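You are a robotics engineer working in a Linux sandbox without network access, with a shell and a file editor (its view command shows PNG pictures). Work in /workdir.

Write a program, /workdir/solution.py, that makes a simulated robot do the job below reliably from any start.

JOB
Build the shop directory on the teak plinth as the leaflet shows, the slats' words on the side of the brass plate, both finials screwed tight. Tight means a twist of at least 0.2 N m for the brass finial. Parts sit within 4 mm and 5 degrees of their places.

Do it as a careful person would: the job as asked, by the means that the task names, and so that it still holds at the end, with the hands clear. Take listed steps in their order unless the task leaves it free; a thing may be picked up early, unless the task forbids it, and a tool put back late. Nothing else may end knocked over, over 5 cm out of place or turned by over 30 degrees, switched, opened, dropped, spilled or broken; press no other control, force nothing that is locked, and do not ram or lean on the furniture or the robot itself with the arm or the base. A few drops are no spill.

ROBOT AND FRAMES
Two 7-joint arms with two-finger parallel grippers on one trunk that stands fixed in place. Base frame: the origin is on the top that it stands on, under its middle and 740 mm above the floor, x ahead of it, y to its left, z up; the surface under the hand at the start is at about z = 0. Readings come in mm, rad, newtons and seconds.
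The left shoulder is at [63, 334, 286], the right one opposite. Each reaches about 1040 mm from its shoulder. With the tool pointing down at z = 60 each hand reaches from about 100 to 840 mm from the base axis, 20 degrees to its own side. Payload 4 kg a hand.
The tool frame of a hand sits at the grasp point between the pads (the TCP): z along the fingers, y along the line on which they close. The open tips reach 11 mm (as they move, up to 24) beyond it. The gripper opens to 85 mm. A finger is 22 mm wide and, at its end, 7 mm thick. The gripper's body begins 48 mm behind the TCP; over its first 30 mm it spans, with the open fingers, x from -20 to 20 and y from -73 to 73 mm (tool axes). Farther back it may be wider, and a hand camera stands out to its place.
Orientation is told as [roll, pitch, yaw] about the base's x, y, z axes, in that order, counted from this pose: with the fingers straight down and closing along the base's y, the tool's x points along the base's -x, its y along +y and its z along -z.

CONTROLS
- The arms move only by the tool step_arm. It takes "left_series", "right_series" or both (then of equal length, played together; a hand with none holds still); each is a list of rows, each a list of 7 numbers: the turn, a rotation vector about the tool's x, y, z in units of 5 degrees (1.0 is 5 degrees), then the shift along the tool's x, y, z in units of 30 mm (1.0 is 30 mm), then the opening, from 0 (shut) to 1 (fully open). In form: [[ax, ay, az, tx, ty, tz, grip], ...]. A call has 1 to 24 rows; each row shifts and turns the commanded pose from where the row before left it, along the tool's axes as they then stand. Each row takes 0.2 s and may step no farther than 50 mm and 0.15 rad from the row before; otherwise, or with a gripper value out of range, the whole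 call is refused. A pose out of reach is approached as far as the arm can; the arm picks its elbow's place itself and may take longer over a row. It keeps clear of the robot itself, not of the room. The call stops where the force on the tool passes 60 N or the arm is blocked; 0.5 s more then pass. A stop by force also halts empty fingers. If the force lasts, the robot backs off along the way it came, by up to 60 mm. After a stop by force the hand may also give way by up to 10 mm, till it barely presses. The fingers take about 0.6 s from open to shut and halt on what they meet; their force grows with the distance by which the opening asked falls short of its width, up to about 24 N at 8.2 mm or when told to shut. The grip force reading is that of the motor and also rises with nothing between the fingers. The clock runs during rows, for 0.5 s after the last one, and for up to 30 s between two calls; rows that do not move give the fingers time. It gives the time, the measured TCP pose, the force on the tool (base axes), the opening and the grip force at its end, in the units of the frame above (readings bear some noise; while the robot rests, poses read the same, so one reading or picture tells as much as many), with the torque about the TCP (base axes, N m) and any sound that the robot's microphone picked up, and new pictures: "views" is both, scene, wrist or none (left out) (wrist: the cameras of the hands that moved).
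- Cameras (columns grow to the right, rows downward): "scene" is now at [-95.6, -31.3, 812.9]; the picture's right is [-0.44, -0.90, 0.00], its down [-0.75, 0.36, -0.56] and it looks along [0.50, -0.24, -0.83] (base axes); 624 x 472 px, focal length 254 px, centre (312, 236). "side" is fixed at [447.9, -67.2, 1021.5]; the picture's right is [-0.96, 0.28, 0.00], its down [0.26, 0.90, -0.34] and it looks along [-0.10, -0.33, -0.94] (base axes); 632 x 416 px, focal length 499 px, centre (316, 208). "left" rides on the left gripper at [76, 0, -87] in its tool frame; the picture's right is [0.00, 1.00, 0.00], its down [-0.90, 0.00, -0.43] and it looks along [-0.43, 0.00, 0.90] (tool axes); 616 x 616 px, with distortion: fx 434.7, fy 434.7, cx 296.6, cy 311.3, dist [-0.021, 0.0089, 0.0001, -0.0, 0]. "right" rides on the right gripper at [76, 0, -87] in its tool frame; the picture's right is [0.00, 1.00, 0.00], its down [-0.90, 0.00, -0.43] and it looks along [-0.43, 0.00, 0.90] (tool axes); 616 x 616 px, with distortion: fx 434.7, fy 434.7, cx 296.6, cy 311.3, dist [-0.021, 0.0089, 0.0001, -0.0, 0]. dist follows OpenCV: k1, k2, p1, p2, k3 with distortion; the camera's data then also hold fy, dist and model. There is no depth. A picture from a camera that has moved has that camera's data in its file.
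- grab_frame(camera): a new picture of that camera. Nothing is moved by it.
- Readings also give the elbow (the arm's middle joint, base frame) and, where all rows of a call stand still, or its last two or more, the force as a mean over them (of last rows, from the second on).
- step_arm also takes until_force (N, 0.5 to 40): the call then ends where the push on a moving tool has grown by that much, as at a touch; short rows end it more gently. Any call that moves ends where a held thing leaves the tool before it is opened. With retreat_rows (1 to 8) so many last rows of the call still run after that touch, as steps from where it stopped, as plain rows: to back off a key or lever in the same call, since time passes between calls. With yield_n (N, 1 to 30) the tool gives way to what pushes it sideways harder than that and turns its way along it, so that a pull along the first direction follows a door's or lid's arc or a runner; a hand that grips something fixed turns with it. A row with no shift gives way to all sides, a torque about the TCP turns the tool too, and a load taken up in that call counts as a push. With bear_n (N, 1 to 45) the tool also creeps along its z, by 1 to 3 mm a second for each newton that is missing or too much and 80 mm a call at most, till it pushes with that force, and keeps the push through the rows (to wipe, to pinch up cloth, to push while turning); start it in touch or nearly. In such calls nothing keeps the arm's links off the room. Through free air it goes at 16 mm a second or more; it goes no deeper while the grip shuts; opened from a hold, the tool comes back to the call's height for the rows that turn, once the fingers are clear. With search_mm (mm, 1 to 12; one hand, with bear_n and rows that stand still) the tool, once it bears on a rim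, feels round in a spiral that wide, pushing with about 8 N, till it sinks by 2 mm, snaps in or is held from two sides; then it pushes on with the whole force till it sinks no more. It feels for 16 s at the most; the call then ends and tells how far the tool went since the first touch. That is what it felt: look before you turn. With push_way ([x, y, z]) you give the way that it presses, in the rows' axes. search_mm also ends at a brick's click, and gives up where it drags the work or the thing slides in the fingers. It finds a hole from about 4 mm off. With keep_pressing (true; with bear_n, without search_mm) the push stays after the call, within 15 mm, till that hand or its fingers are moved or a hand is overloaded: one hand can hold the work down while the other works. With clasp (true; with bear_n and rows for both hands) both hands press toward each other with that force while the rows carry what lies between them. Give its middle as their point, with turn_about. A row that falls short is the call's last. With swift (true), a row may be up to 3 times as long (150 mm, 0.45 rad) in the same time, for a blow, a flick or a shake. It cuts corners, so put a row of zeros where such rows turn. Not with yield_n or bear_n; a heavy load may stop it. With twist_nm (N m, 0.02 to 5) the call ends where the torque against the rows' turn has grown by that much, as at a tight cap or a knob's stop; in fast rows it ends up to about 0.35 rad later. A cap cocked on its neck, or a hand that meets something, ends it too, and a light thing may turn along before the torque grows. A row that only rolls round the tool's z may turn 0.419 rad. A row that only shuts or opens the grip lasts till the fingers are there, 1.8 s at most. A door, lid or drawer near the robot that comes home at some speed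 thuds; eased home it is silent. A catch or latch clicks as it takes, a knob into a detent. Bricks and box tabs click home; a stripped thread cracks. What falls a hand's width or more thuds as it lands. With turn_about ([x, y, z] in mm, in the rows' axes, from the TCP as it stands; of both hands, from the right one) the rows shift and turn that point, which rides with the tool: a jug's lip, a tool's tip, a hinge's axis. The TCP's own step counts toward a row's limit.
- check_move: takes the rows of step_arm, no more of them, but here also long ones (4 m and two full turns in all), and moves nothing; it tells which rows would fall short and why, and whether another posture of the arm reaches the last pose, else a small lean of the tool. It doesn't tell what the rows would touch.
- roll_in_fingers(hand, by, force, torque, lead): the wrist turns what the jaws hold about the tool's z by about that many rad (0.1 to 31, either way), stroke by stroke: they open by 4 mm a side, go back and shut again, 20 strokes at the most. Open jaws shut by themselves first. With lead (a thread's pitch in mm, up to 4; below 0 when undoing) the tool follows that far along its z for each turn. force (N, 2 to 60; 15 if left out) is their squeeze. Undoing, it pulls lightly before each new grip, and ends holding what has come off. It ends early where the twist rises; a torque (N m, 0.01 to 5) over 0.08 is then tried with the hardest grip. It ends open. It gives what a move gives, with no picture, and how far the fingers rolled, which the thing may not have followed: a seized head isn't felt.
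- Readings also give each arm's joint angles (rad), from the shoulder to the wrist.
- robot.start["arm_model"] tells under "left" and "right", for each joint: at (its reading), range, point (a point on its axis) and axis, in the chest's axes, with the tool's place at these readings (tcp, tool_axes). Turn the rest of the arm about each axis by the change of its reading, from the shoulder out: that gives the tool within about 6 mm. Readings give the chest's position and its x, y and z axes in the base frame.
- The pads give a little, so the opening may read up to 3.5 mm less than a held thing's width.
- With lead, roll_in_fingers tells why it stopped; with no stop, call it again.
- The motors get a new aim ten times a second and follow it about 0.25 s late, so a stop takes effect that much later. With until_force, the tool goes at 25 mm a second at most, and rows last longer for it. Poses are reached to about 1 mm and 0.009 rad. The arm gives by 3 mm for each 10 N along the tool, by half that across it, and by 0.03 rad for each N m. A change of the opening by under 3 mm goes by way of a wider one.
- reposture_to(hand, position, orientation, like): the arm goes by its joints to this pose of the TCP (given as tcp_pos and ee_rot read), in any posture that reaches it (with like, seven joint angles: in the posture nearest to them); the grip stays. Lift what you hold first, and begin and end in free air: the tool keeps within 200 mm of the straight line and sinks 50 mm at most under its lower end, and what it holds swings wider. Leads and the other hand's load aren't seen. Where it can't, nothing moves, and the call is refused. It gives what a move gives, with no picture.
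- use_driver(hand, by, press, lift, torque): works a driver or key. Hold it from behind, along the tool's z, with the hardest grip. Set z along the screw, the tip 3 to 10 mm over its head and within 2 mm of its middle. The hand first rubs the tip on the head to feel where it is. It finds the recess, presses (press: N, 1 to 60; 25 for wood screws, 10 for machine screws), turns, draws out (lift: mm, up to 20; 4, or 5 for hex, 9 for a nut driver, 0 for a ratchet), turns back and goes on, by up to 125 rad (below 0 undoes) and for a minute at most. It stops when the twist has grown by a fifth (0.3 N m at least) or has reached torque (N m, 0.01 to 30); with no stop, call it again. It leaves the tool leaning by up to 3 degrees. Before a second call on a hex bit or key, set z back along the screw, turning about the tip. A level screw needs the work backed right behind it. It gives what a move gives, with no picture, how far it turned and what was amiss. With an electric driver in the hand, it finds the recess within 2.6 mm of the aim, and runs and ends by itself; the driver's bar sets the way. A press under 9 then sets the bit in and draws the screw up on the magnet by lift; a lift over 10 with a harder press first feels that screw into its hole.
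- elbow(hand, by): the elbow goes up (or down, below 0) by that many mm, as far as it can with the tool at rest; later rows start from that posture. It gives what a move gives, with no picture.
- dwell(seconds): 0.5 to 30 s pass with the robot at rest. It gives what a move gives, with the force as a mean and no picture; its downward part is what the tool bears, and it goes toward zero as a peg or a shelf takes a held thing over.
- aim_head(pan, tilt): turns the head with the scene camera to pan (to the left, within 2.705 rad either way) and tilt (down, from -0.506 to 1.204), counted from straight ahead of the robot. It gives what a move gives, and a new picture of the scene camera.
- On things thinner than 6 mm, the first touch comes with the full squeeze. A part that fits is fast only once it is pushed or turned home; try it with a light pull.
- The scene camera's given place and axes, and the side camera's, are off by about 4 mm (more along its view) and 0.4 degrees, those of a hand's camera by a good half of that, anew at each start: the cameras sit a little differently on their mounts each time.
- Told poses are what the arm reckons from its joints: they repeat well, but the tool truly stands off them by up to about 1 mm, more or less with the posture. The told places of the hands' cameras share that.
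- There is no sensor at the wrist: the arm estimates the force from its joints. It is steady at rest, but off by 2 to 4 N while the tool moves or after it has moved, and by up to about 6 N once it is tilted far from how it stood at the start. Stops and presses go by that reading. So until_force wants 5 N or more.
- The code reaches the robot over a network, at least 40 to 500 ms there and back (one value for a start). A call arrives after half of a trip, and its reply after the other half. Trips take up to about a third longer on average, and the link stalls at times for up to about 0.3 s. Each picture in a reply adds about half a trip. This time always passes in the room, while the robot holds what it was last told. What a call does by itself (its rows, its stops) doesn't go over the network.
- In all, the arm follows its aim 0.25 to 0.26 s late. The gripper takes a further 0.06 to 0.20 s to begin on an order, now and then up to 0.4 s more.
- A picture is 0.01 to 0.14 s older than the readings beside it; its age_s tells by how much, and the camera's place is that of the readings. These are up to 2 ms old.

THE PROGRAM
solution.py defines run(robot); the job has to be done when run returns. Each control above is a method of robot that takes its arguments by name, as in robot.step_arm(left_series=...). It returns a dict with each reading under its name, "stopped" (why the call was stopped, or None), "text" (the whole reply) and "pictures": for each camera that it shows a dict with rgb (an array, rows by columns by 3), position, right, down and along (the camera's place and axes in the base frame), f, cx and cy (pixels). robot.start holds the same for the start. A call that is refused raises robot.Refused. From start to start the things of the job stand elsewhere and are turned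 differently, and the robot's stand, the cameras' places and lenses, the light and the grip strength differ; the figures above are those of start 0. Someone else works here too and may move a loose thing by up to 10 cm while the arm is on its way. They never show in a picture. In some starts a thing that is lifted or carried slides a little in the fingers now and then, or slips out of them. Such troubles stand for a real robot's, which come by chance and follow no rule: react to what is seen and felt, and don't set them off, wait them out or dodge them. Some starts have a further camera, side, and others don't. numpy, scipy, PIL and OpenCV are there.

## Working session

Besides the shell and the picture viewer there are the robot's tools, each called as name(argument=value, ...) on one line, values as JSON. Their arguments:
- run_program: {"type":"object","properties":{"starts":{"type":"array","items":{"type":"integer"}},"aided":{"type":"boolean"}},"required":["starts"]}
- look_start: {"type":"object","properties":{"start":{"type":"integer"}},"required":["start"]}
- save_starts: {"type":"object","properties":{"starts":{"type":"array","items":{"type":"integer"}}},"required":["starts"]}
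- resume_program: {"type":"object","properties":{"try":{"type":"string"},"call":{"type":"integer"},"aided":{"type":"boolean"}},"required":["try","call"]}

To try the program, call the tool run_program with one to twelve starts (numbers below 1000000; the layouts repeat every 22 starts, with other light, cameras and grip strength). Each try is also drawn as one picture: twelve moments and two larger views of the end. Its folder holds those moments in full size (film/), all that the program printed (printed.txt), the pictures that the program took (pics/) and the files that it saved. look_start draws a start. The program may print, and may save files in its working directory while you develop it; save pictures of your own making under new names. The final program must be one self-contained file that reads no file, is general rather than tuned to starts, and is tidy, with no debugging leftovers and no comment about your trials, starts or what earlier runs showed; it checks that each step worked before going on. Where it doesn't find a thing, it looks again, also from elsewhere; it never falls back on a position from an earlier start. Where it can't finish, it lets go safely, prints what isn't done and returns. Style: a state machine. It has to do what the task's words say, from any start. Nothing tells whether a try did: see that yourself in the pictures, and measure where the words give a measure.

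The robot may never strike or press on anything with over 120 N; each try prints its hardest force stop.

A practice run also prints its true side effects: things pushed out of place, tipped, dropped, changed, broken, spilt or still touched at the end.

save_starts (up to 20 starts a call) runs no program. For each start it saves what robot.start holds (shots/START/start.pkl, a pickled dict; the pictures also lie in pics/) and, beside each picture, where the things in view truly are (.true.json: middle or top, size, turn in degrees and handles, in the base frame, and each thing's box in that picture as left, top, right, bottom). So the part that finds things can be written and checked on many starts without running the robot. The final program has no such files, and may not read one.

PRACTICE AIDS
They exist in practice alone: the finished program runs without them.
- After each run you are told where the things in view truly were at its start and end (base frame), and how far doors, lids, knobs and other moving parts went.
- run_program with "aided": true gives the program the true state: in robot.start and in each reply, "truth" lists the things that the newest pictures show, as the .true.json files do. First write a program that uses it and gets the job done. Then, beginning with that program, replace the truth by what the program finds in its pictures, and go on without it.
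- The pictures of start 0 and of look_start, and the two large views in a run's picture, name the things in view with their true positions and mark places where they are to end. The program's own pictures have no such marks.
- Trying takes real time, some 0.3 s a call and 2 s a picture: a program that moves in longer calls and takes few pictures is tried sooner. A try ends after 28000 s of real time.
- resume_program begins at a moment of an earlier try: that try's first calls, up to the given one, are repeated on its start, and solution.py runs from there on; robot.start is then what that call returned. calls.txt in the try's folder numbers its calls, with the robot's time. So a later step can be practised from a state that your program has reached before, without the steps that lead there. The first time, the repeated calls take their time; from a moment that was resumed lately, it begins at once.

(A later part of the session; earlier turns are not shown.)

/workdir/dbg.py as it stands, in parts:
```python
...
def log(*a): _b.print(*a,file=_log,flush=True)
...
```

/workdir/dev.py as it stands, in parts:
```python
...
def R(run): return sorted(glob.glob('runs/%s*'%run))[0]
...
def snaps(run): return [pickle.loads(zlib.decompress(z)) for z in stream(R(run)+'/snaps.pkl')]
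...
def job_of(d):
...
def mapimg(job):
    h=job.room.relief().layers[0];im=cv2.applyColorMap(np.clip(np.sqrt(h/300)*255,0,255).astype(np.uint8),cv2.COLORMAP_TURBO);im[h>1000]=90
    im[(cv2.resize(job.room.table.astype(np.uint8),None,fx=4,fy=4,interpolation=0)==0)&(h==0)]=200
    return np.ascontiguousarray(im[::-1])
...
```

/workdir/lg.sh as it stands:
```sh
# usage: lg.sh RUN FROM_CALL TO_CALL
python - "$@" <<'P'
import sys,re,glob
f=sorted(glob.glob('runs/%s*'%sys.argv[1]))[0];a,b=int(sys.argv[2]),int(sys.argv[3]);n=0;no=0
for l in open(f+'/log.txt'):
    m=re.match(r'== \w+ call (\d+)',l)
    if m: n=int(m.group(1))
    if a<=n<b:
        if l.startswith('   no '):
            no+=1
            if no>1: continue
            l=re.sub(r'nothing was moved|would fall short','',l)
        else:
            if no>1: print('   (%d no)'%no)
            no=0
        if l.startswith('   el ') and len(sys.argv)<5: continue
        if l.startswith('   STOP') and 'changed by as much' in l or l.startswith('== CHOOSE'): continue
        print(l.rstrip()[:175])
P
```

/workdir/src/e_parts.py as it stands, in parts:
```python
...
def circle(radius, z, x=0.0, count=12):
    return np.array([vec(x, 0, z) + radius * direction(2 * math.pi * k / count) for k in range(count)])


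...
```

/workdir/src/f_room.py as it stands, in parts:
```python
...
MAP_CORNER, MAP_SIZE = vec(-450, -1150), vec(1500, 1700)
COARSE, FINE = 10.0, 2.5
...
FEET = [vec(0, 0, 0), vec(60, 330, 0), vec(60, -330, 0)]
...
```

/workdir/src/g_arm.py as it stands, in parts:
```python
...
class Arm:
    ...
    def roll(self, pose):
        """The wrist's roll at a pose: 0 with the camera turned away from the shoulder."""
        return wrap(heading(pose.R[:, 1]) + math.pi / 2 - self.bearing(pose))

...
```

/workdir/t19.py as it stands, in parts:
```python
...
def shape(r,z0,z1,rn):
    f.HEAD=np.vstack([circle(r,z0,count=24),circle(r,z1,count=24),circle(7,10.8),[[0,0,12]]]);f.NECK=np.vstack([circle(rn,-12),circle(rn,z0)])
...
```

```bash
cd /workdir && sh lg.sh 022_start0 495 552 | cut -c1-170; echo ------; sh lg.sh 022_start9 640 730 | cut -c1-170 | grep -v steered
```

```text
== LOCATE call 499 t=786 cpu=18 first finial
   view 75 call 502 right [ 481.9 -572.4   75.4] lean6 roll-53
   TEXT 505 right hand out of reach, approached as far as the arm can: row 1
   view 76 call 506 right [ 468.8 -594.6   76.2] lean6 roll53
  fit first finial [ 483.  -588.4   12. ] y19.0 t0.0 +z m0.88 from [ 483.2 -588.    12. ] y34.7 t0.0 +z TRUE d[-0.  -0.4  0. ] y-13 t0
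== PLAN call 506 t=797 cpu=19 first finial
== FIT call 507 t=797 cpu=19 first finial
  pick right first finial grasp [ 0.   0.  14.5] lean0
   view 77 call 510 right [ 482.8 -588.9   86.4] lean0 roll-10
   push 513 [ 482.5 -587.5   27.1] short 0.6 F [-0.4  0.2 -1.2]
## 515 Trouble: the fingers did not get hold of the first finial.
== RECOVER call 515 t=808 cpu=19 first finial
== FIND_PLINTH call 518 t=811 cpu=19 first finial
   view 78 call 523 right [ 290.2 -429.8  234.3] lean9 roll-96
   view 79 call 530 right [ 378.  -322.5  235.3] lean9 roll43
  fit plinth [ 333.7 -376.6   19.5] y-39.2 t0.0 +z m0.50 from [ 334.  -376.1   19.5] y-39.2 t0.0 +z TRUE d[ 0.7  0.4 -0.5] y-39 t0
== LOCATE call 530 t=829 cpu=19 first finial
   TEXT 536 right hand out of reach, approached as far as the arm can: row 1
   view 80 call 538 right [ 480.6 -572.    75. ] lean6 roll-53
   view 81 call 542 right [ 467.7 -593.8   75. ] lean6 roll53
  fit first finial [ 475.2 -648.9   12. ] y16.1 t0.0 +z m0.91 from [ 482.6 -587.7   12. ] y18.2 t0.0 +z TRUE d[0.2 1.1 0. ] y-11 t0
   view 82 call 546 right [ 467.7 -635.    74.8] lean6 roll-25
   view 83 call 550 right [ 463.7 -660.4   74.6] lean6 roll82
  fit first finial [ 474.8 -649.7   12. ] y20.3 t0.0 +z m0.89 from [ 475.2 -648.9   12. ] y16.1 t0.0 +z TRUE d[-0.2  0.3  0. ] y-11 t0
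== PLAN call 550 t=859 cpu=21 first finial
== FIT call 551 t=859 cpu=21 first finial
  pick right first finial grasp [ 0.   0.  14.5] lean0
   view 84 call 555 right [ 475.  -649.4   86.6] lean0 roll-3
   push 558 [ 474.3 -649.2   26.4] short -0.1 F [ 0.2 -0.2  0.3]
  picked 560 26.4
   view 85 call 566 right [ 266.3 -349.9  272.3] lean0 roll85
   stud [-0.1  1.1  0. ]
   push 568 [ 297.7 -347.2  236.9] short 7.8 F [ 0.7  0.4 -2.1]
   peck touch [ 270.7 -324.1  245.9]
   steered 573 foot cam0.97 side0.42 dz3.6
   push 574 [ 271.5 -323.7  246.8] short 8.0 F [-0.3  0.8 -1.5] foot cam0.56 side-0.76 dz0.9
   steered 578 foot cam-2.18 side1.13 dz3.8
   push 579 [ 270.2 -325.9  242.9] short 4.0 F [-1.1  0.3  0.1] foot cam-1.82 side0.17 dz-3.0
   pecked True
------
== PLAN call 650 t=1246 cpu=23 second finial
== FIT call 651 t=1246 cpu=23 second finial
  pick right second finial grasp [ 0.   0.  14.5] lean0
   view 89 call 654 right [ 598.3 -616.7   86.4] lean0 roll20
   push 657 [ 598.9 -616.    26.7] short 0.2 F [-0.2  1.7 -0.6]
  picked 659 26.5
   view 90 call 662 right [ 387.  -407.9  272.1] lean0 roll86
   stud [0.3 2.3 0. ]
   push 664 [ 360.3 -375.2  236.9] short 7.7 F [-0.3 -0.3  0.8]
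   peck touch [ 395.1 -382.1  245.9]
   push 670 [ 395.2 -382.9  246.9] short 8.2 F [-0.2  1.8 -0.1] foot cam-0.61 side-0.41 dz1.0
   push 675 [ 395.1 -384.   246.6] short 7.7 F [0.9 1.8 0.1] foot cam-1.91 side-0.56 dz0.7
   push 680 [ 397.3 -383.4  246.8] short 8.0 F [1.2 0.4 0.1] foot cam-0.76 side-2.41 dz0.9
   push 684 [ 397.7 -382.5  246.8] short 8.2 F [ 0.4  1.  -0.7] foot cam0.46 side-2.57 dz0.9
   push 689 [ 397.  -380.8  246.9] short 8.3 F [-0.4  1.6  0. ] foot cam1.77 side-1.54 dz1.0
   push 692 [ 394.2 -380.7  246.7] short 7.8 F [ 1.4  1.2 -0.5] foot cam1.09 side1.18 dz0.8
   push 697 [ 393.5 -381.8  246.8] short 7.9 F [-0.1  0.5  0. ] foot cam-0.16 side1.55 dz0.9
   push 700 [ 392.6 -383.4  246.8] short 8.1 F [-0.3 -0.8  0.6] foot cam-1.94 side1.98 dz0.9
   push 705 [ 395.6 -384.6  246.9] short 8.1 F [-0.1 -0.2 -0.8] foot cam-2.27 side-1.24 dz1.0
   push 710 [ 398.7 -384.5  246.8] short 8.0 F [ 1.  -0.2 -1.4] foot cam-1.33 side-4.19 dz0.9
   push 715 [ 399.6 -380.3  246.5] short 7.7 F [ 1.1 -1.3 -1.3] foot cam2.96 side-3.77 dz0.6
   push 720 [ 395.9 -379.1  246.6] short 7.7 F [ 1.3 -0.4 -0.3] foot cam3.07 side-0.04 dz0.7
   push 724 [ 393.  -380.3  246.6] short 7.7 F [ 0.4  0.  -0.9] foot cam1.10 side2.42 dz0.7
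   push 727 [ 393.6 -385.1  242.7] short 3.8 F [ 0.6 -0.2 -0.4] foot cam-3.30 side0.63 dz-3.2
   pecked True
== SCREW call 727 t=1355 cpu=24 second finial
   TEXT 728 fingers rolled: 16.755
   TEXT 728 strokes: 6
   rolled 728 [ 393.6 -384.6  240.7] 40.2 [ 0.  -0.2  0.1]
   TEXT 730 right hand out of reach, approached as far as the arm can: row 17 (row 17: joint 6, 7 at its end (1 is at the shoulder); short by 2.0 mm and 0.122 rad)
## 730 Trouble: the right arm did not get where it should (it fell short).
```

```bash
cd /workdir && sh lg.sh 022_start9 735 1125 | cut -c1-150 | grep -v "   no \|no)\|TEXT" | head -70; echo -----;  sh lg.sh 022_start2 1025 1400 | cut -c1-150 | grep -v "   no \|no)\|TEXT" | head -70
```

```text
== FIND_PLINTH call 735 t=1431 cpu=24 second finial
   view 91 call 833 right [ 269.5 -263.4  306.6] lean9 roll83
  fit plinth [ 315.2 -363.    19.5] y-16.1 t0.0 +z m0.51 from [ 315.2 -362.1   19.5] y-15.9 t0.0 +z TRUE d[ 0.2 -0.  -0.5] y-16 t0
== LOCATE call 833 t=1482 cpu=26 second finial
  SURVEY
  DRAW BACK right
  AFRESH right
   view 92 call 987 left [207.   25.1 449.4] lean34 roll-0
   view 93 call 1009 right [  29.7 -674.4  450.1] lean34 roll0
   view 94 call 1009 right [  29.7 -674.4  450.1] lean34 roll0
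   view 95 call 1009 right [  29.7 -674.4  450.1] lean34 roll0
   view 96 call 1009 right [  29.7 -674.4  450.1] lean34 roll0
   view 97 call 1009 right [  29.7 -674.4  450.1] lean34 roll0
   view 98 call 1015 left [274.2 224.3 160.2] lean6 roll-102
  fit second finial [252.2 257.6  29.6] y180.0 t0.0 -x m0.48 from [293.  240.5  12. ] y75.5 t0.0 +z TRUE d[  15.2  597.6 -192.4] y50 t0
   view 99 call 1026 right [220.6 185.8  94.8] lean45 roll-12
  fit second finial [250.7 256.6  28.6] y120.0 t0.0 -x m0.47 from [252.2 257.6  29.6] y180.0 t0.0 -x TRUE d[  13.7  596.6 -193.4] y50 t0
   view 100 call 1030 right [315.4 176.3 143.9] lean45 roll88
   REFUSED 1034 reposture_to it found no way there; nothing moved
   view 101 call 1035 right [210.6 189.6  93.4] lean46 roll-26
  fit second finial [295.4 226.5  13.4] y-60.0 t0.0 -x m0.37 from [250.7 256.6  28.6] y120.0 t0.0 -x TRUE d[  58.4  566.5 -208.6] y50 t0
   REFUSED 1037 reposture_to it found no way there; nothing moved
   view 102 call 1042 right [259.6 128.3 163.2] lean46 roll11
   view 103 call 1054 left [263.2 224.6 200.3] lean6 roll-144
  fit second finial [298.1 251.3  13.4] y180.0 t0.0 -x m0.44 from [288.8 225.6  51. ] y-17.3 t0.0 +z TRUE d[  61.1  591.3 -208.6] y50 t0
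   view 104 call 1057 left [274.  241.8 165.6] lean6 roll-128
  fit second finial [273.9 267.5  13.4] y60.0 t0.0 -x m0.44 from [298.1 251.3  13.4] y180.0 t0.0 -x TRUE d[  36.9  607.5 -208.6] y50 t0
   view 105 call 1068 right [268.5 164.2 128.9] lean45 roll32
  fit second finial [296.9 253.5  13.4] y180.0 t0.0 -x m0.46 from [273.9 267.5  13.4] y60.0 t0.0 -x TRUE d[  59.9  593.5 -208.6] y50 t0
   view 106 call 1072 right [256.3 139.7  77.8] lean46 roll11
   view 107 call 1087 left [281.6 185.1 114.8] lean6 roll154
  fit second finial [290.5 262.3  13.4] y120.0 t0.0 -x m0.28 from [273.  197.9  51. ] y-7.7 t0.0 +z TRUE d[  53.5  602.3 -208.6] y50 t0
## 1087 Trouble: the second finial is nowhere to be seen.
== RECOVER call 1087 t=1747 cpu=43 second finial
== FIND_PLINTH call 1089 t=1751 cpu=44 second finial
   view 108 call 1097 right [ 296.  -430.4  234.6] lean9 roll-73
   view 109 call 1104 right [ 310.2 -293.   234.3] lean9 roll74
  fit plinth [ 314.  -365.5   19.5] y-15.8 t0.0 +z m0.51 from [ 315.2 -363.    19.5] y-16.1 t0.0 +z TRUE d[-1.  -2.5 -0.5] y-16 t0
== LOCATE call 1104 t=1775 cpu=44 second finial
   view 110 call 1111 right [ 386.4 -371.5  291. ] lean6 roll-52
   view 111 call 1114 right [ 382.  -396.6  291.3] lean6 roll52
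  fit second finial [ 393.  -384.9  226. ] y16.1 t0.0 +z m0.90 from [ 393.5 -385.4  228.2] y74.2 t0.1 +z TRUE d[-0.   0.1  0. ] y168 t0
== SCREW call 1114 t=1789 cpu=45 second finial
   rolled 1119 [ 393.8 -385.5  236. ] 40.2 [-0.1  0.3  0.2]
## 1121 Trouble: the right arm did not get where it should (it fell short).
== RECOVER call 1121 t=1867 cpu=45 second finial
## 1124 Trouble: the right arm did not get where it should (it fell short).
== RECOVER call 1124 t=1870 cpu=45 second finial
-----
== RECOVER call 1025 t=1529 cpu=34 second finial
== FIND_PLINTH call 1027 t=1531 cpu=34 second finial
   view 101 call 1124 right [ 293.8 -271.3  307.2] lean9 roll78
  fit plinth [ 321.9 -376.7   19.5] y-25.7 t0.0 +z m0.49 from [ 321.6 -376.4   19.5] y-25.6 t0.0 +z TRUE d[ 0.9  0.3 -0.5] y-26 t0
== LOCATE call 1124 t=1579 cpu=36 second finial
  SURVEY
  DRAW BACK right
  AFRESH right
   view 102 call 1277 left [206.9  26.3 449.9] lean34 roll0
   view 103 call 1299 right [  33.  -674.1  449.8] lean35 roll-0
   view 104 call 1299 right [  33.  -674.1  449.8] lean35 roll-0
   view 105 call 1299 right [  33.  -674.1  449.8] lean35 roll-0
   view 106 call 1299 right [  33.  -674.1  449.8] lean35 roll-0
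   view 107 call 1299 right [  33.  -674.1  449.8] lean35 roll-0
   view 108 call 1305 left [266.1 226.8 200.2] lean6 roll-133
   view 109 call 1316 right [279.3 156.5 113.2] lean46 roll28
  fit second finial [294.9 259.1  13.4] y180.0 t0.0 -x m0.43 from [290.6 232.   51. ] y28.8 t0.0 +z TRUE d[  47.9  600.1 -208.6] y10 t0
   view 110 call 1320 right [317.9 159.  129.4] lean46 roll60
   view 111 call 1331 left [272.7 245.3 166.2] lean6 roll-118
  fit second finial [294.8 261.9  13.4] y180.0 t0.0 -x m0.29 from [294.9 259.1  13.4] y180.0 t0.0 -x TRUE d[  47.8  602.9 -208.6] y10 t0
   view 112 call 1344 right [315.3 147.   74.5] lean46 roll74
  fit second finial [290.5 264.4  13.4] y-0.0 t0.0 -x m0.35 from [285.1 218.3  12. ] y30.7 t0.0 +z TRUE d[  43.5  605.4 -208.6] y10 t0
## 1344 Trouble: the second finial is nowhere to be seen.
== RECOVER call 1344 t=1755 cpu=46 second finial
== FIND_PLINTH call 1346 t=1758 cpu=46 second finial
   view 113 call 1354 right [ 292.1 -439.   234.9] lean9 roll-80
   view 114 call 1364 right [ 351.6 -313.5  234.8] lean9 roll53
  fit plinth [ 321.6 -376.5   19.5] y-25.8 t0.0 +z m0.49 from [ 321.9 -376.7   19.5] y-25.7 t0.0 +z TRUE d[ 0.6  0.5 -0.5] y-26 t0
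== LOCATE call 1364 t=1784 cpu=47 second finial
   view 115 call 1374 right [ 389.4 -397.6  289.2] lean6 roll-52
   view 116 call 1381 right [ 383.5 -422.4  288.9] lean6 roll52
  fit second finial [ 394.3 -410.8  223.4] y1.6 t0.0 +z m0.90 from [ 395.4 -412.   225.7] y1.0 t0.0 +z TRUE d[0.3 0.2 0.4] y-118 t0
== SCREW call 1381 t=1805 cpu=48 second finial
   STOP 1391 the twist at the wrist rose to the torque asked for
   rolled 1391 [ 393.4 -410.3  238.7] 40.8 [-0.1  0.2  0.1]
== LOCATE call 1393 t=1859 cpu=48 second finial
   view 117 call 1403 right [ 389.6 -397.3  286. ] lean6 roll-52
   view 118 call 1410 right [ 383.8 -422.   285.7] lean6 roll52
  fit second finial [ 394.7 -411.4  222.7] y18.1 t0.0 +z m0.90 from [ 395.5 -412.2  222.4] y-25.8 t0.0 +z TRUE d[-0.3 -0.4  0.7] y-12 t0
## 1410 The second finial is in place.
```

```bash
cd /workdir && cat > t40.py <<'E'
from dev import *
import re
ims=[]
for st in (30,9,1):
    S=snaps('022_start%d/'%st)
    d=[s for s in S if s['state']=='LOCATE' and 'slat' in s['part']][0]
    job=job_of(d);im=mapimg(job);H=im.shape[0]
    def px(p): return (int((p[0]-MAP_CORNER[0])/FINE),H-1-int((p[1]-MAP_CORNER[1])/FINE))
    for f in FEET: cv2.circle(im,px(f),18,(0,0,255),1)
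    for l in open(R('022_start%d/'%st)+'/log.txt'):
        m=re.match(r'   el (\d+) (\w+) left tcp \[(.*?)\] roll(-?\d+) elbow \[(.*?)\]',l)
        if m: cv2.circle(im,px(list(map(float,m.group(5).split()))),2,(255,255,255),-1)
    if st==30: cv2.circle(im,px((219,315)),18,(255,0,255),1)
    ims.append(im)
cv2.imwrite('tmp/m.png',np.hstack(ims))
E
python t40.py
```

```text
Traceback (most recent call last):
  File "/workdir/t40.py", line 5, in <module>
    S=snaps('022_start%d/'%st)
  File "/workdir/dev.py", line 25, in snaps
    def snaps(run): return [pickle.loads(zlib.decompress(z)) for z in stream(R(run)+'/snaps.pkl')]
                                                                      ~~~~~~^^^^^^^^^^^^^^^^^^^^^
  File "/workdir/dev.py", line 7, in stream
    with open(f,'rb') as h:
         ~~~~^^^^^^^^
NotADirectoryError: [Errno 20] Not a directory: 'runs/022_start30/calls.txt/snaps.pkl'
```

View /workdir/tmp/m.png

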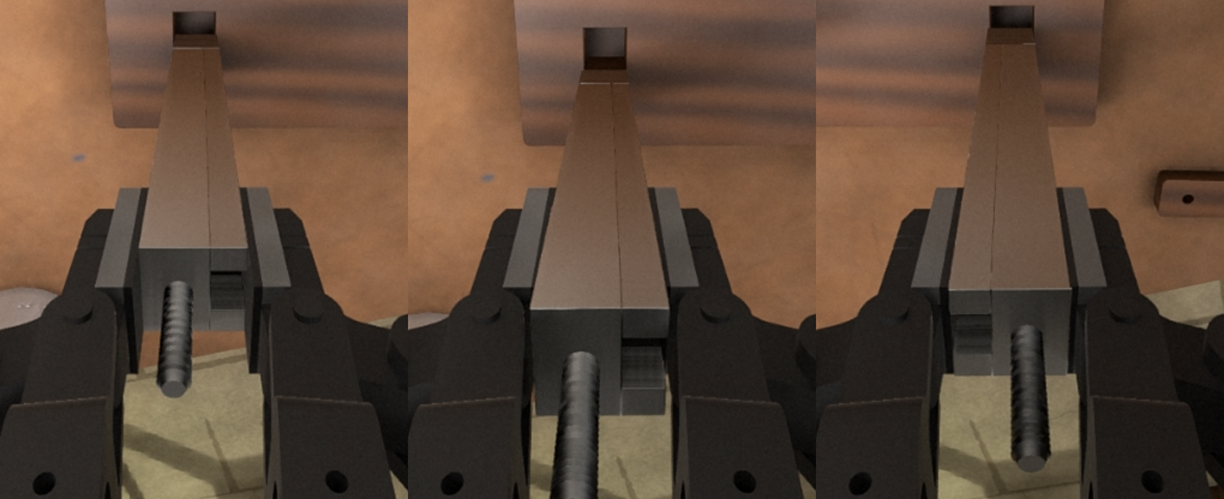

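View /workdir/runs/022_start30/film.png

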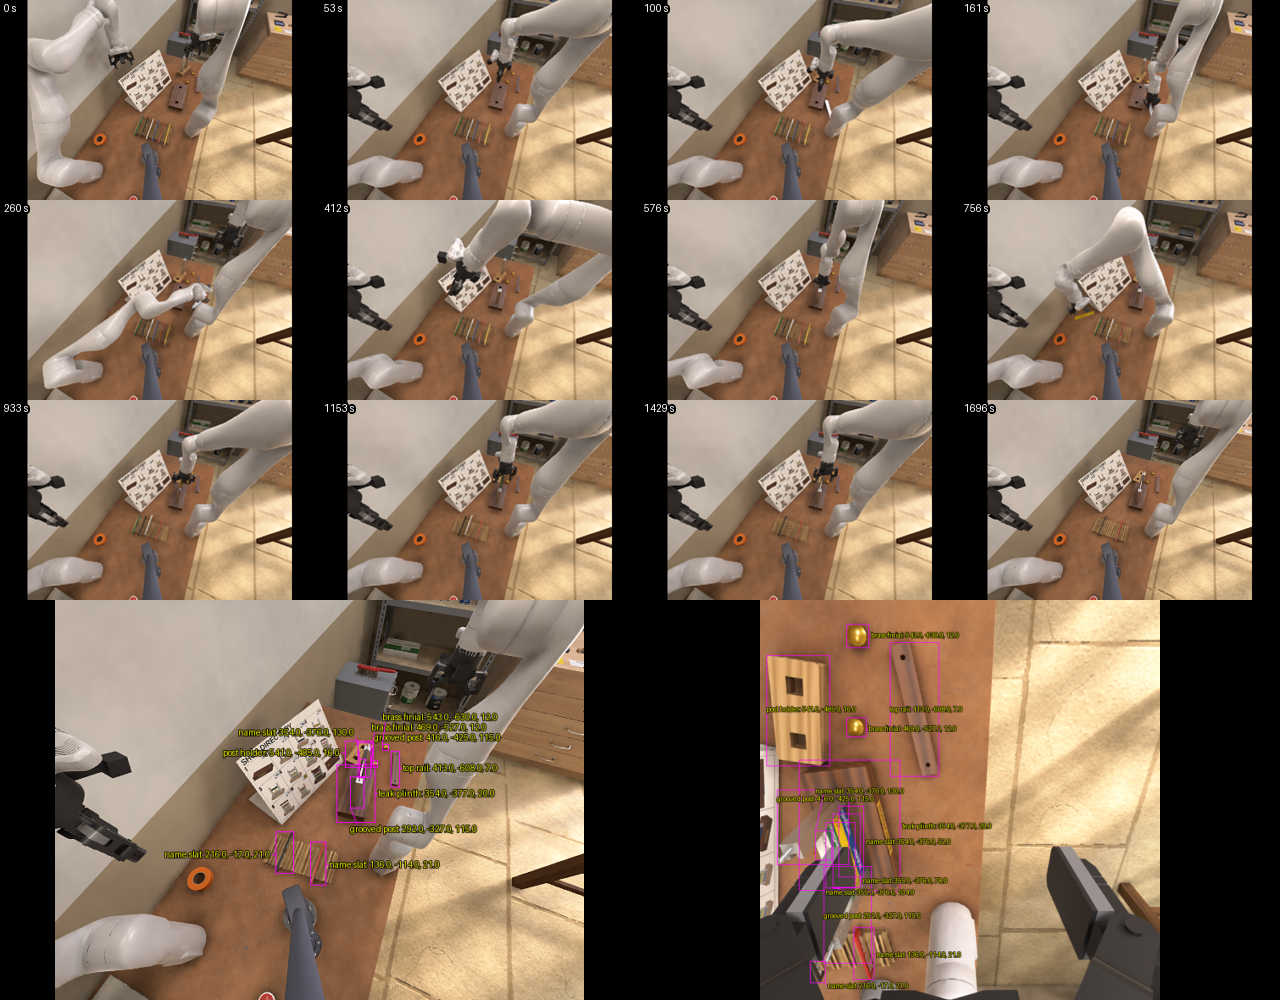

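```bash
cd /workdir && sed -i "s#'022_start%d/'#'022_start%d'#g" t40.py && python t40.py
```

```text
(no output)
```

View /workdir/tmp/m.png

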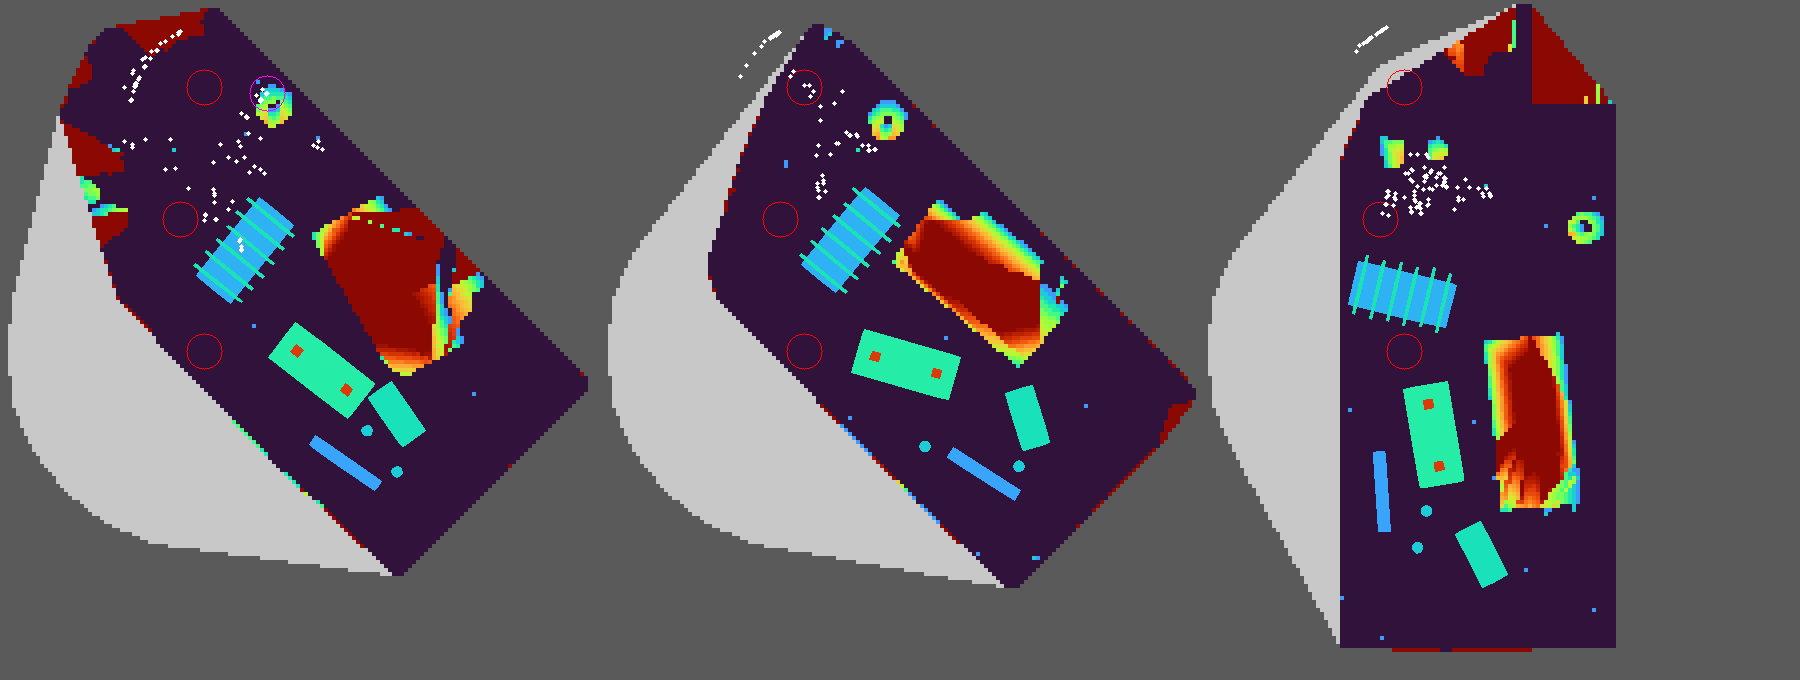

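```bash
cd /workdir && wc -l src/*.py && cat src/g_arm.py
```

```text
   145 src/a_geom.py
   226 src/b_view.py
    81 src/c_hand.py
   122 src/d_find.py
   475 src/e_parts.py
   112 src/f_room.py
   267 src/g_arm.py
   438 src/h_work.py
   302 src/i_job.py
  2168 total


# ---------------------------------------------------------------- the arms

UPPER_ARM, FOREARM, TOOL_LENGTH = 420.8, 314.4, 309.5
CRUISE_GAP, LINK_RADIUS = 28.0, 48.0
AHEAD = {"left": -1.0, "right": -0.5}
TRUNK = np.vstack([np.linspace(FEET[0], (-140, 0, 760), 26),
                   *(np.linspace(foot, foot + UP * 300, 11) for foot in FEET[1:])])


class Trouble(Exception):
    """A step did not go as it should."""


def waypoints(poses, stride, twist):
    """The poses of the rows that lead through the given ones, easing in and out and slowing at corners."""
    marks, knots = [0.0], [poses[0]]
    for before, here, after in zip(poses, poses[1:], [*poses[2:], poses[-1]]):
        come, go = here.p - before.p, after.p - here.p
        corner = angle_between(come, go) if min(norm(come), norm(go)) > 0.5 else 0.0
        marks.append(marks[-1] + max(norm(come) / stride, before.angle_to(here) / twist) + 1e-6)
        marks.append(marks[-1] + corner * (corner > 0.5) + 1e-6)
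        knots += [here, here]
    count = math.ceil(marks[-1])
    speeds = np.ones(count) if count < 3 else vec(0.33, 0.67, *np.ones(count - 2), 0.67, 0.33)
    places = np.interp(np.cumsum(speeds) / speeds.sum() * marks[-1], marks, range(len(marks)))
    return [knots[int(place)].toward(knots[math.ceil(place)], place % 1) for place in places]


class Arm:
    """One arm: where it is, where it was last told to be (aim), and what it holds."""

    def __init__(self, robot, side):
        self.robot, self.side = robot, side
        self.shoulder = np.array(robot.start["arm_model"][side]["point"][1]) + robot.start["chest position"]
        self.neighbours = TRUNK
        self.mount = self.table_hue = None
        self.grip = 1.0
        self.load = self.held = self.held_opening = None
        self.read(robot.start)
        self.aim = self.pose

    def read(self, reply):
        def value(name):
            return np.array(reply[f"{self.side}_{name}"], float)

        self.pose = Pose(value("tcp_pos"), Rotation.from_euler("xyz", value("ee_rot")).as_matrix() @ TOOL_DOWN)
        self.opening, self.joints, self.elbow = float(value("grip_width")), value("joint angles"), value("elbow")
        if self.load:
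            self.load.pose = self.pose @ self.held
            if self.opening < 0.4 * self.held_opening or "left the tool" in (reply["stopped"] or ""):
                lost, self.load, self.aim = self.load, None, self.pose
                lost.pose = Pose(at_height(lost.pose.p, 15), lost.pose.R)
                raise Trouble(f"the {lost.name} slipped out of the fingers")
        return reply["stopped"]

    # Its shape

    def wrist(self, pose):
        return pose.backed(TOOL_LENGTH).p

    def high_elbow(self, pose):
        """Where the elbow is at a pose when it stands straight over the line from shoulder to wrist."""
        line = self.wrist(pose) - self.shoulder
        along = min(UPPER_ARM, (line @ line + UPPER_ARM ** 2 - FOREARM ** 2) / (2 * norm(line)))
        over = unit(UP * (line @ line) - line * line[2])
        return self.shoulder + along * unit(line) + math.sqrt(UPPER_ARM ** 2 - along ** 2) * over

    def forearm(self, pose):
        return np.linspace(self.high_elbow(pose), self.wrist(pose), 9)

    def bearing(self, pose):
        return AHEAD[self.side] + wrap(heading(self.wrist(pose) - self.shoulder) - AHEAD[self.side])

    def roll(self, pose):
        """The wrist's roll at a pose: 0 with the camera turned away from the shoulder."""
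        return wrap(heading(pose.R[:, 1]) + math.pi / 2 - self.bearing(pose))

    def reaches(self, pose, spare=0.0):
        """Whether the joints allow a pose with the elbow up; spare (0 to 1) asks for some room to spare."""
        line = self.wrist(pose) - self.shoulder
        return (250 + 15 * spare < norm(line) < 731 - 20 * spare and norm(line[:2]) > 90
                and angle_between(self.wrist(pose) - self.high_elbow(pose), pose.R[:, 2]) < 2.0
                and abs(self.roll(pose)) < 2.85 - 0.25 * spare)

    def leeway(self, pose):
        """How far the hand and the forearm stay from the rest of the robot."""
        return min(cdist(pose @ hand_points(85), self.neighbours).min(),
                   cdist(self.forearm(pose), self.neighbours).min() - LINK_RADIUS) - LINK_RADIUS

    def posture(self, pose, near):
        """The joint angles for a pose with the elbow high, and the wrist flipped the way that is nearer."""
        elbow, bearing = self.high_elbow(pose), self.bearing(pose)
        upper, lower = (math.atan2(link @ direction(bearing), link[2])
                        for link in (elbow - self.shoulder, self.wrist(pose) - elbow))
        forearm = turn(UP * bearing) @ turn([0, lower, 0])
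        a, b, c = Rotation.from_matrix(forearm.T @ pose.R @ HALF_TURN).as_euler("ZYZ")
        signs = np.resize([1 if self.side == "left" else -1, 1], 7)
        return min((wrap(signs * [-bearing, upper, 0, lower - upper, *wrist])
                    for wrist in ((a, b, c), (a + math.pi, -b, c + math.pi))), key=lambda q: norm(q - near))

    def reposture(self, pose, like):
        """Goes to a pose by the joints, if the robot sees a way."""
        with contextlib.suppress(self.robot.Refused):
            stopped = self.read(self.robot.reposture_to(
                hand=self.side, position=pose.p.tolist(), like=like.tolist(),
                orientation=Rotation.from_matrix(pose.R @ TOOL_DOWN).as_euler("xyz").tolist()))
            self.aim = self.pose if stopped else pose

    def straighten(self, clear):
        """Brings the elbow back over the arm, from where it wanders; with the hand clear, the shoulder's twist too."""
        if norm(self.elbow - self.high_elbow(self.pose)) > 75:
            with contextlib.suppress(self.robot.Refused):
                self.read(self.robot.elbow(hand=self.side, by=400))
        drift = self.posture(self.pose, self.joints) - self.joints
        if clear and abs(drift[2]) > 0.25:
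            self.reposture(self.aim, self.joints + drift * min(1, 0.6 / abs(drift).max()))

    # Its ways

    def swing(self, start, goal, count, bulge=0.0, rise=0.0):
        """Poses on a way round the shoulder, with the hand turning the way that its last joint allows."""
        sweep = self.bearing(goal) - self.bearing(start)
        yaw = sweep + self.roll(goal) - self.roll(start)
        rest = rotvec_of(turn(-UP * yaw) @ goal.R @ start.R.T)
        first, last = (norm((self.wrist(pose) - self.shoulder)[:2]) for pose in (start, goal))
        poses = []
        for t in np.linspace(0, 1, count):
            arch = math.sin(math.pi * t)
            wrist = ((1 - t) * first + t * last + arch * bulge) * direction(self.bearing(start) + t * sweep)
            tool = Pose(self.shoulder + wrist, turn(UP * yaw * t) @ turn(t * rest) @ start.R).backed(-TOOL_LENGTH)
            poses.append(Pose(at_height(tool.p, (1 - t) * start.p[2] + t * goal.p[2] + arch * rise), tool.R))
        return poses

    def routes(self, goal, relief):
        """Ways to the goal that rise once, just enough to clear all things; the least cramped come first."""
        points, routes = hand_points(round(self.opening)), []
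        if self.load:
            points = np.vstack([points, self.held @ self.load.bulk])
        for bulge, rise in ((0, 0), (70, 0), (0, 90), (70, 90), (-70, 0)):
            poses = self.swing(self.aim, goal, 41, bulge, rise)
            lifts = maximum_filter1d([max(0.0, CRUISE_GAP - relief.gap(pose @ points, 17.5)) for pose in poses], 3)
            needs = lifts + [pose.p[2] for pose in poses]
            levels = np.minimum(np.maximum.accumulate(needs), np.maximum.accumulate(needs[::-1])[::-1])
            poses = [Pose(at_height(pose.p, z), pose.R) for pose, z in zip(poses, levels)]
            if levels.max() < 600:
                cramped = sum(not self.reaches(pose) or self.leeway(pose) < 30 for pose in poses[2::4])
                routes.append((cramped, [*poses, goal]))
        return [route for _, route in sorted(routes, key=lambda entry: entry[0])]

    def rows(self, poses):
        steps = [a.inverse() @ b for a, b in zip([self.aim, *poses], poses)]
        return [[*map(float, rotvec_of(step.R) / math.radians(5)), *map(float, step.p / 30), self.grip]
                for step in steps]

    def allows(self, poses):
        """Whether the arm can go through the poses, by its own judgement."""
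        try:
            reply = self.robot.check_move(**{f"{self.side}_series": self.rows(poses)})
        except self.robot.Refused:
            return False
        return "would fall short" not in reply["text"]

    def allows_tour(self, *stations):
        """The same for swings from station to station, each a list of poses that it goes straight through."""
        poses = [self.aim]
        for station in stations:
            poses += self.swing(poses[-1], station[0], 5)[1:] + station[1:]
        return self.allows(poses[1:])

    # Its moves

    def follow(self, poses, settle=0, **options):
        """Goes through the poses, rests for settle rows, and returns why it was stopped, or None."""
        rows = self.rows(poses) + [[0.0] * 6 + [self.grip]] * settle
        for first in range(0, len(rows), 24):
            stopped = self.read(self.robot.step_arm(**{f"{self.side}_series": rows[first:first + 24]}, **options))
            if stopped:
                self.aim = self.pose
                return stopped
        self.aim = poses[-1] if poses else self.aim
        return None

    def push(self, goal, force=None, stride=4.0):
        """A slow straight move that may end in touch with something. Returns how far it fell short along the way."""
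        start = self.aim
        self.follow(waypoints([start, goal], stride, 0.03), 1, **({"until_force": force} if force else {}))
        return float((goal.p - self.pose.p) @ unit(goal.p - start.p))

    def glide(self, poses, **options):
        """Goes through the poses in free air and checks that it got there."""
        stopped = self.follow(poses, 1, **options)
        miss = self.aim.inverse() @ self.pose
        self.aim = self.aim.toward(self.pose, 1.0 if norm(miss.p) > 1.5 else 0.3)
        if stopped or norm(miss.p) > 12 or miss.angle_to(Pose()) > 0.1:
            raise Trouble(f"the {self.side} arm did not get where it should ({stopped or 'it fell short'})")

    def move(self, *poses, stride=25.0, **options):
        self.glide(waypoints([self.aim, *poses], stride, 0.12), **options)

    def cruise(self, route):
        """Follows a route, a call at a time, for as long as the arm allows it. Returns whether it got to the end."""
        poses = waypoints([self.aim, *route], 30 if self.load else 40, 0.12)
        legs = [poses[first:first + 23] for first in range(0, len(poses), 23)]
        if len(legs) > 1 and not self.allows([*route[:-1:4], route[-1]]):
            return False
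        for leg in legs:
            if not self.allows(leg):
                return False
            self.glide(leg)
        return True

    def steer(self, goal, point):
        """A move that is corrected until a point in the tool's frame stands over where it should."""
        self.move(goal, stride=8)
        for _ in range(2):
            miss = at_height(goal @ point - self.pose @ point, 0)
            if norm(miss) > 0.3:
                self.move(self.aim.shifted(miss))

    def rise_to(self, z, stride=8.0):
        self.move(Pose(at_height(self.aim.p, z), self.aim.R), stride=stride)

    # Its hand and its camera

    def set_opening(self, width):
        grip = float(np.clip(width / FULL_OPENING, 0, 1))
        if grip != self.grip or abs(width - self.opening) > 3:
            self.grip = grip
            self.follow([], 1)

    def close_on(self, part, grasp):
        """Shuts the fingers and checks that they hold something as wide as the part."""
        self.set_opening(0)
        if not max(1.5, part.width(grasp) - 4.5) < self.opening < part.width(grasp) + 3:
            self.set_opening(self.opening + 14)
            raise Trouble(f"the fingers did not get hold of the {part.name}")
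        off = (part.pose @ grasp).inverse() @ self.pose.p
        self.load, self.held, self.held_opening = part, (grasp @ Pose(off * [1, 0, 1])).inverse(), self.opening

    def let_go(self, spare=14.0):
        self.load = None
        self.set_opening(self.opening + spare)

    def roll_screw(self, torque, lead):
        """Screws on what is between the fingers for some turns. Returns why it ended early, or None."""
        stopped = self.read(self.robot.roll_in_fingers(hand=self.side, by=31, force=15, torque=torque, lead=lead))
        self.aim, self.grip = self.pose, self.opening / FULL_OPENING
        return stopped

    def carrying(self, pose):
        """The tool's pose that brings the load to a pose."""
        return pose @ self.held.inverse()

    def picture(self):
        return self.robot.grab_frame(camera=self.side)["pictures"][self.side]

    def calibrate(self, pictures):
        """Learns the camera's place and colours from pictures taken over the table with the hand open."""
        self.mount = next(filter(None, map(find_mount, pictures)), None)
        if self.mount is None:
            raise Trouble(f"the {self.side} camera does not show its fingers clearly")
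        self.table_hue = find_table_hue(pictures, self.mount)

    def look(self, picture=None):
        return View(picture or self.picture(), self.mount, self.opening, self.table_hue)
```

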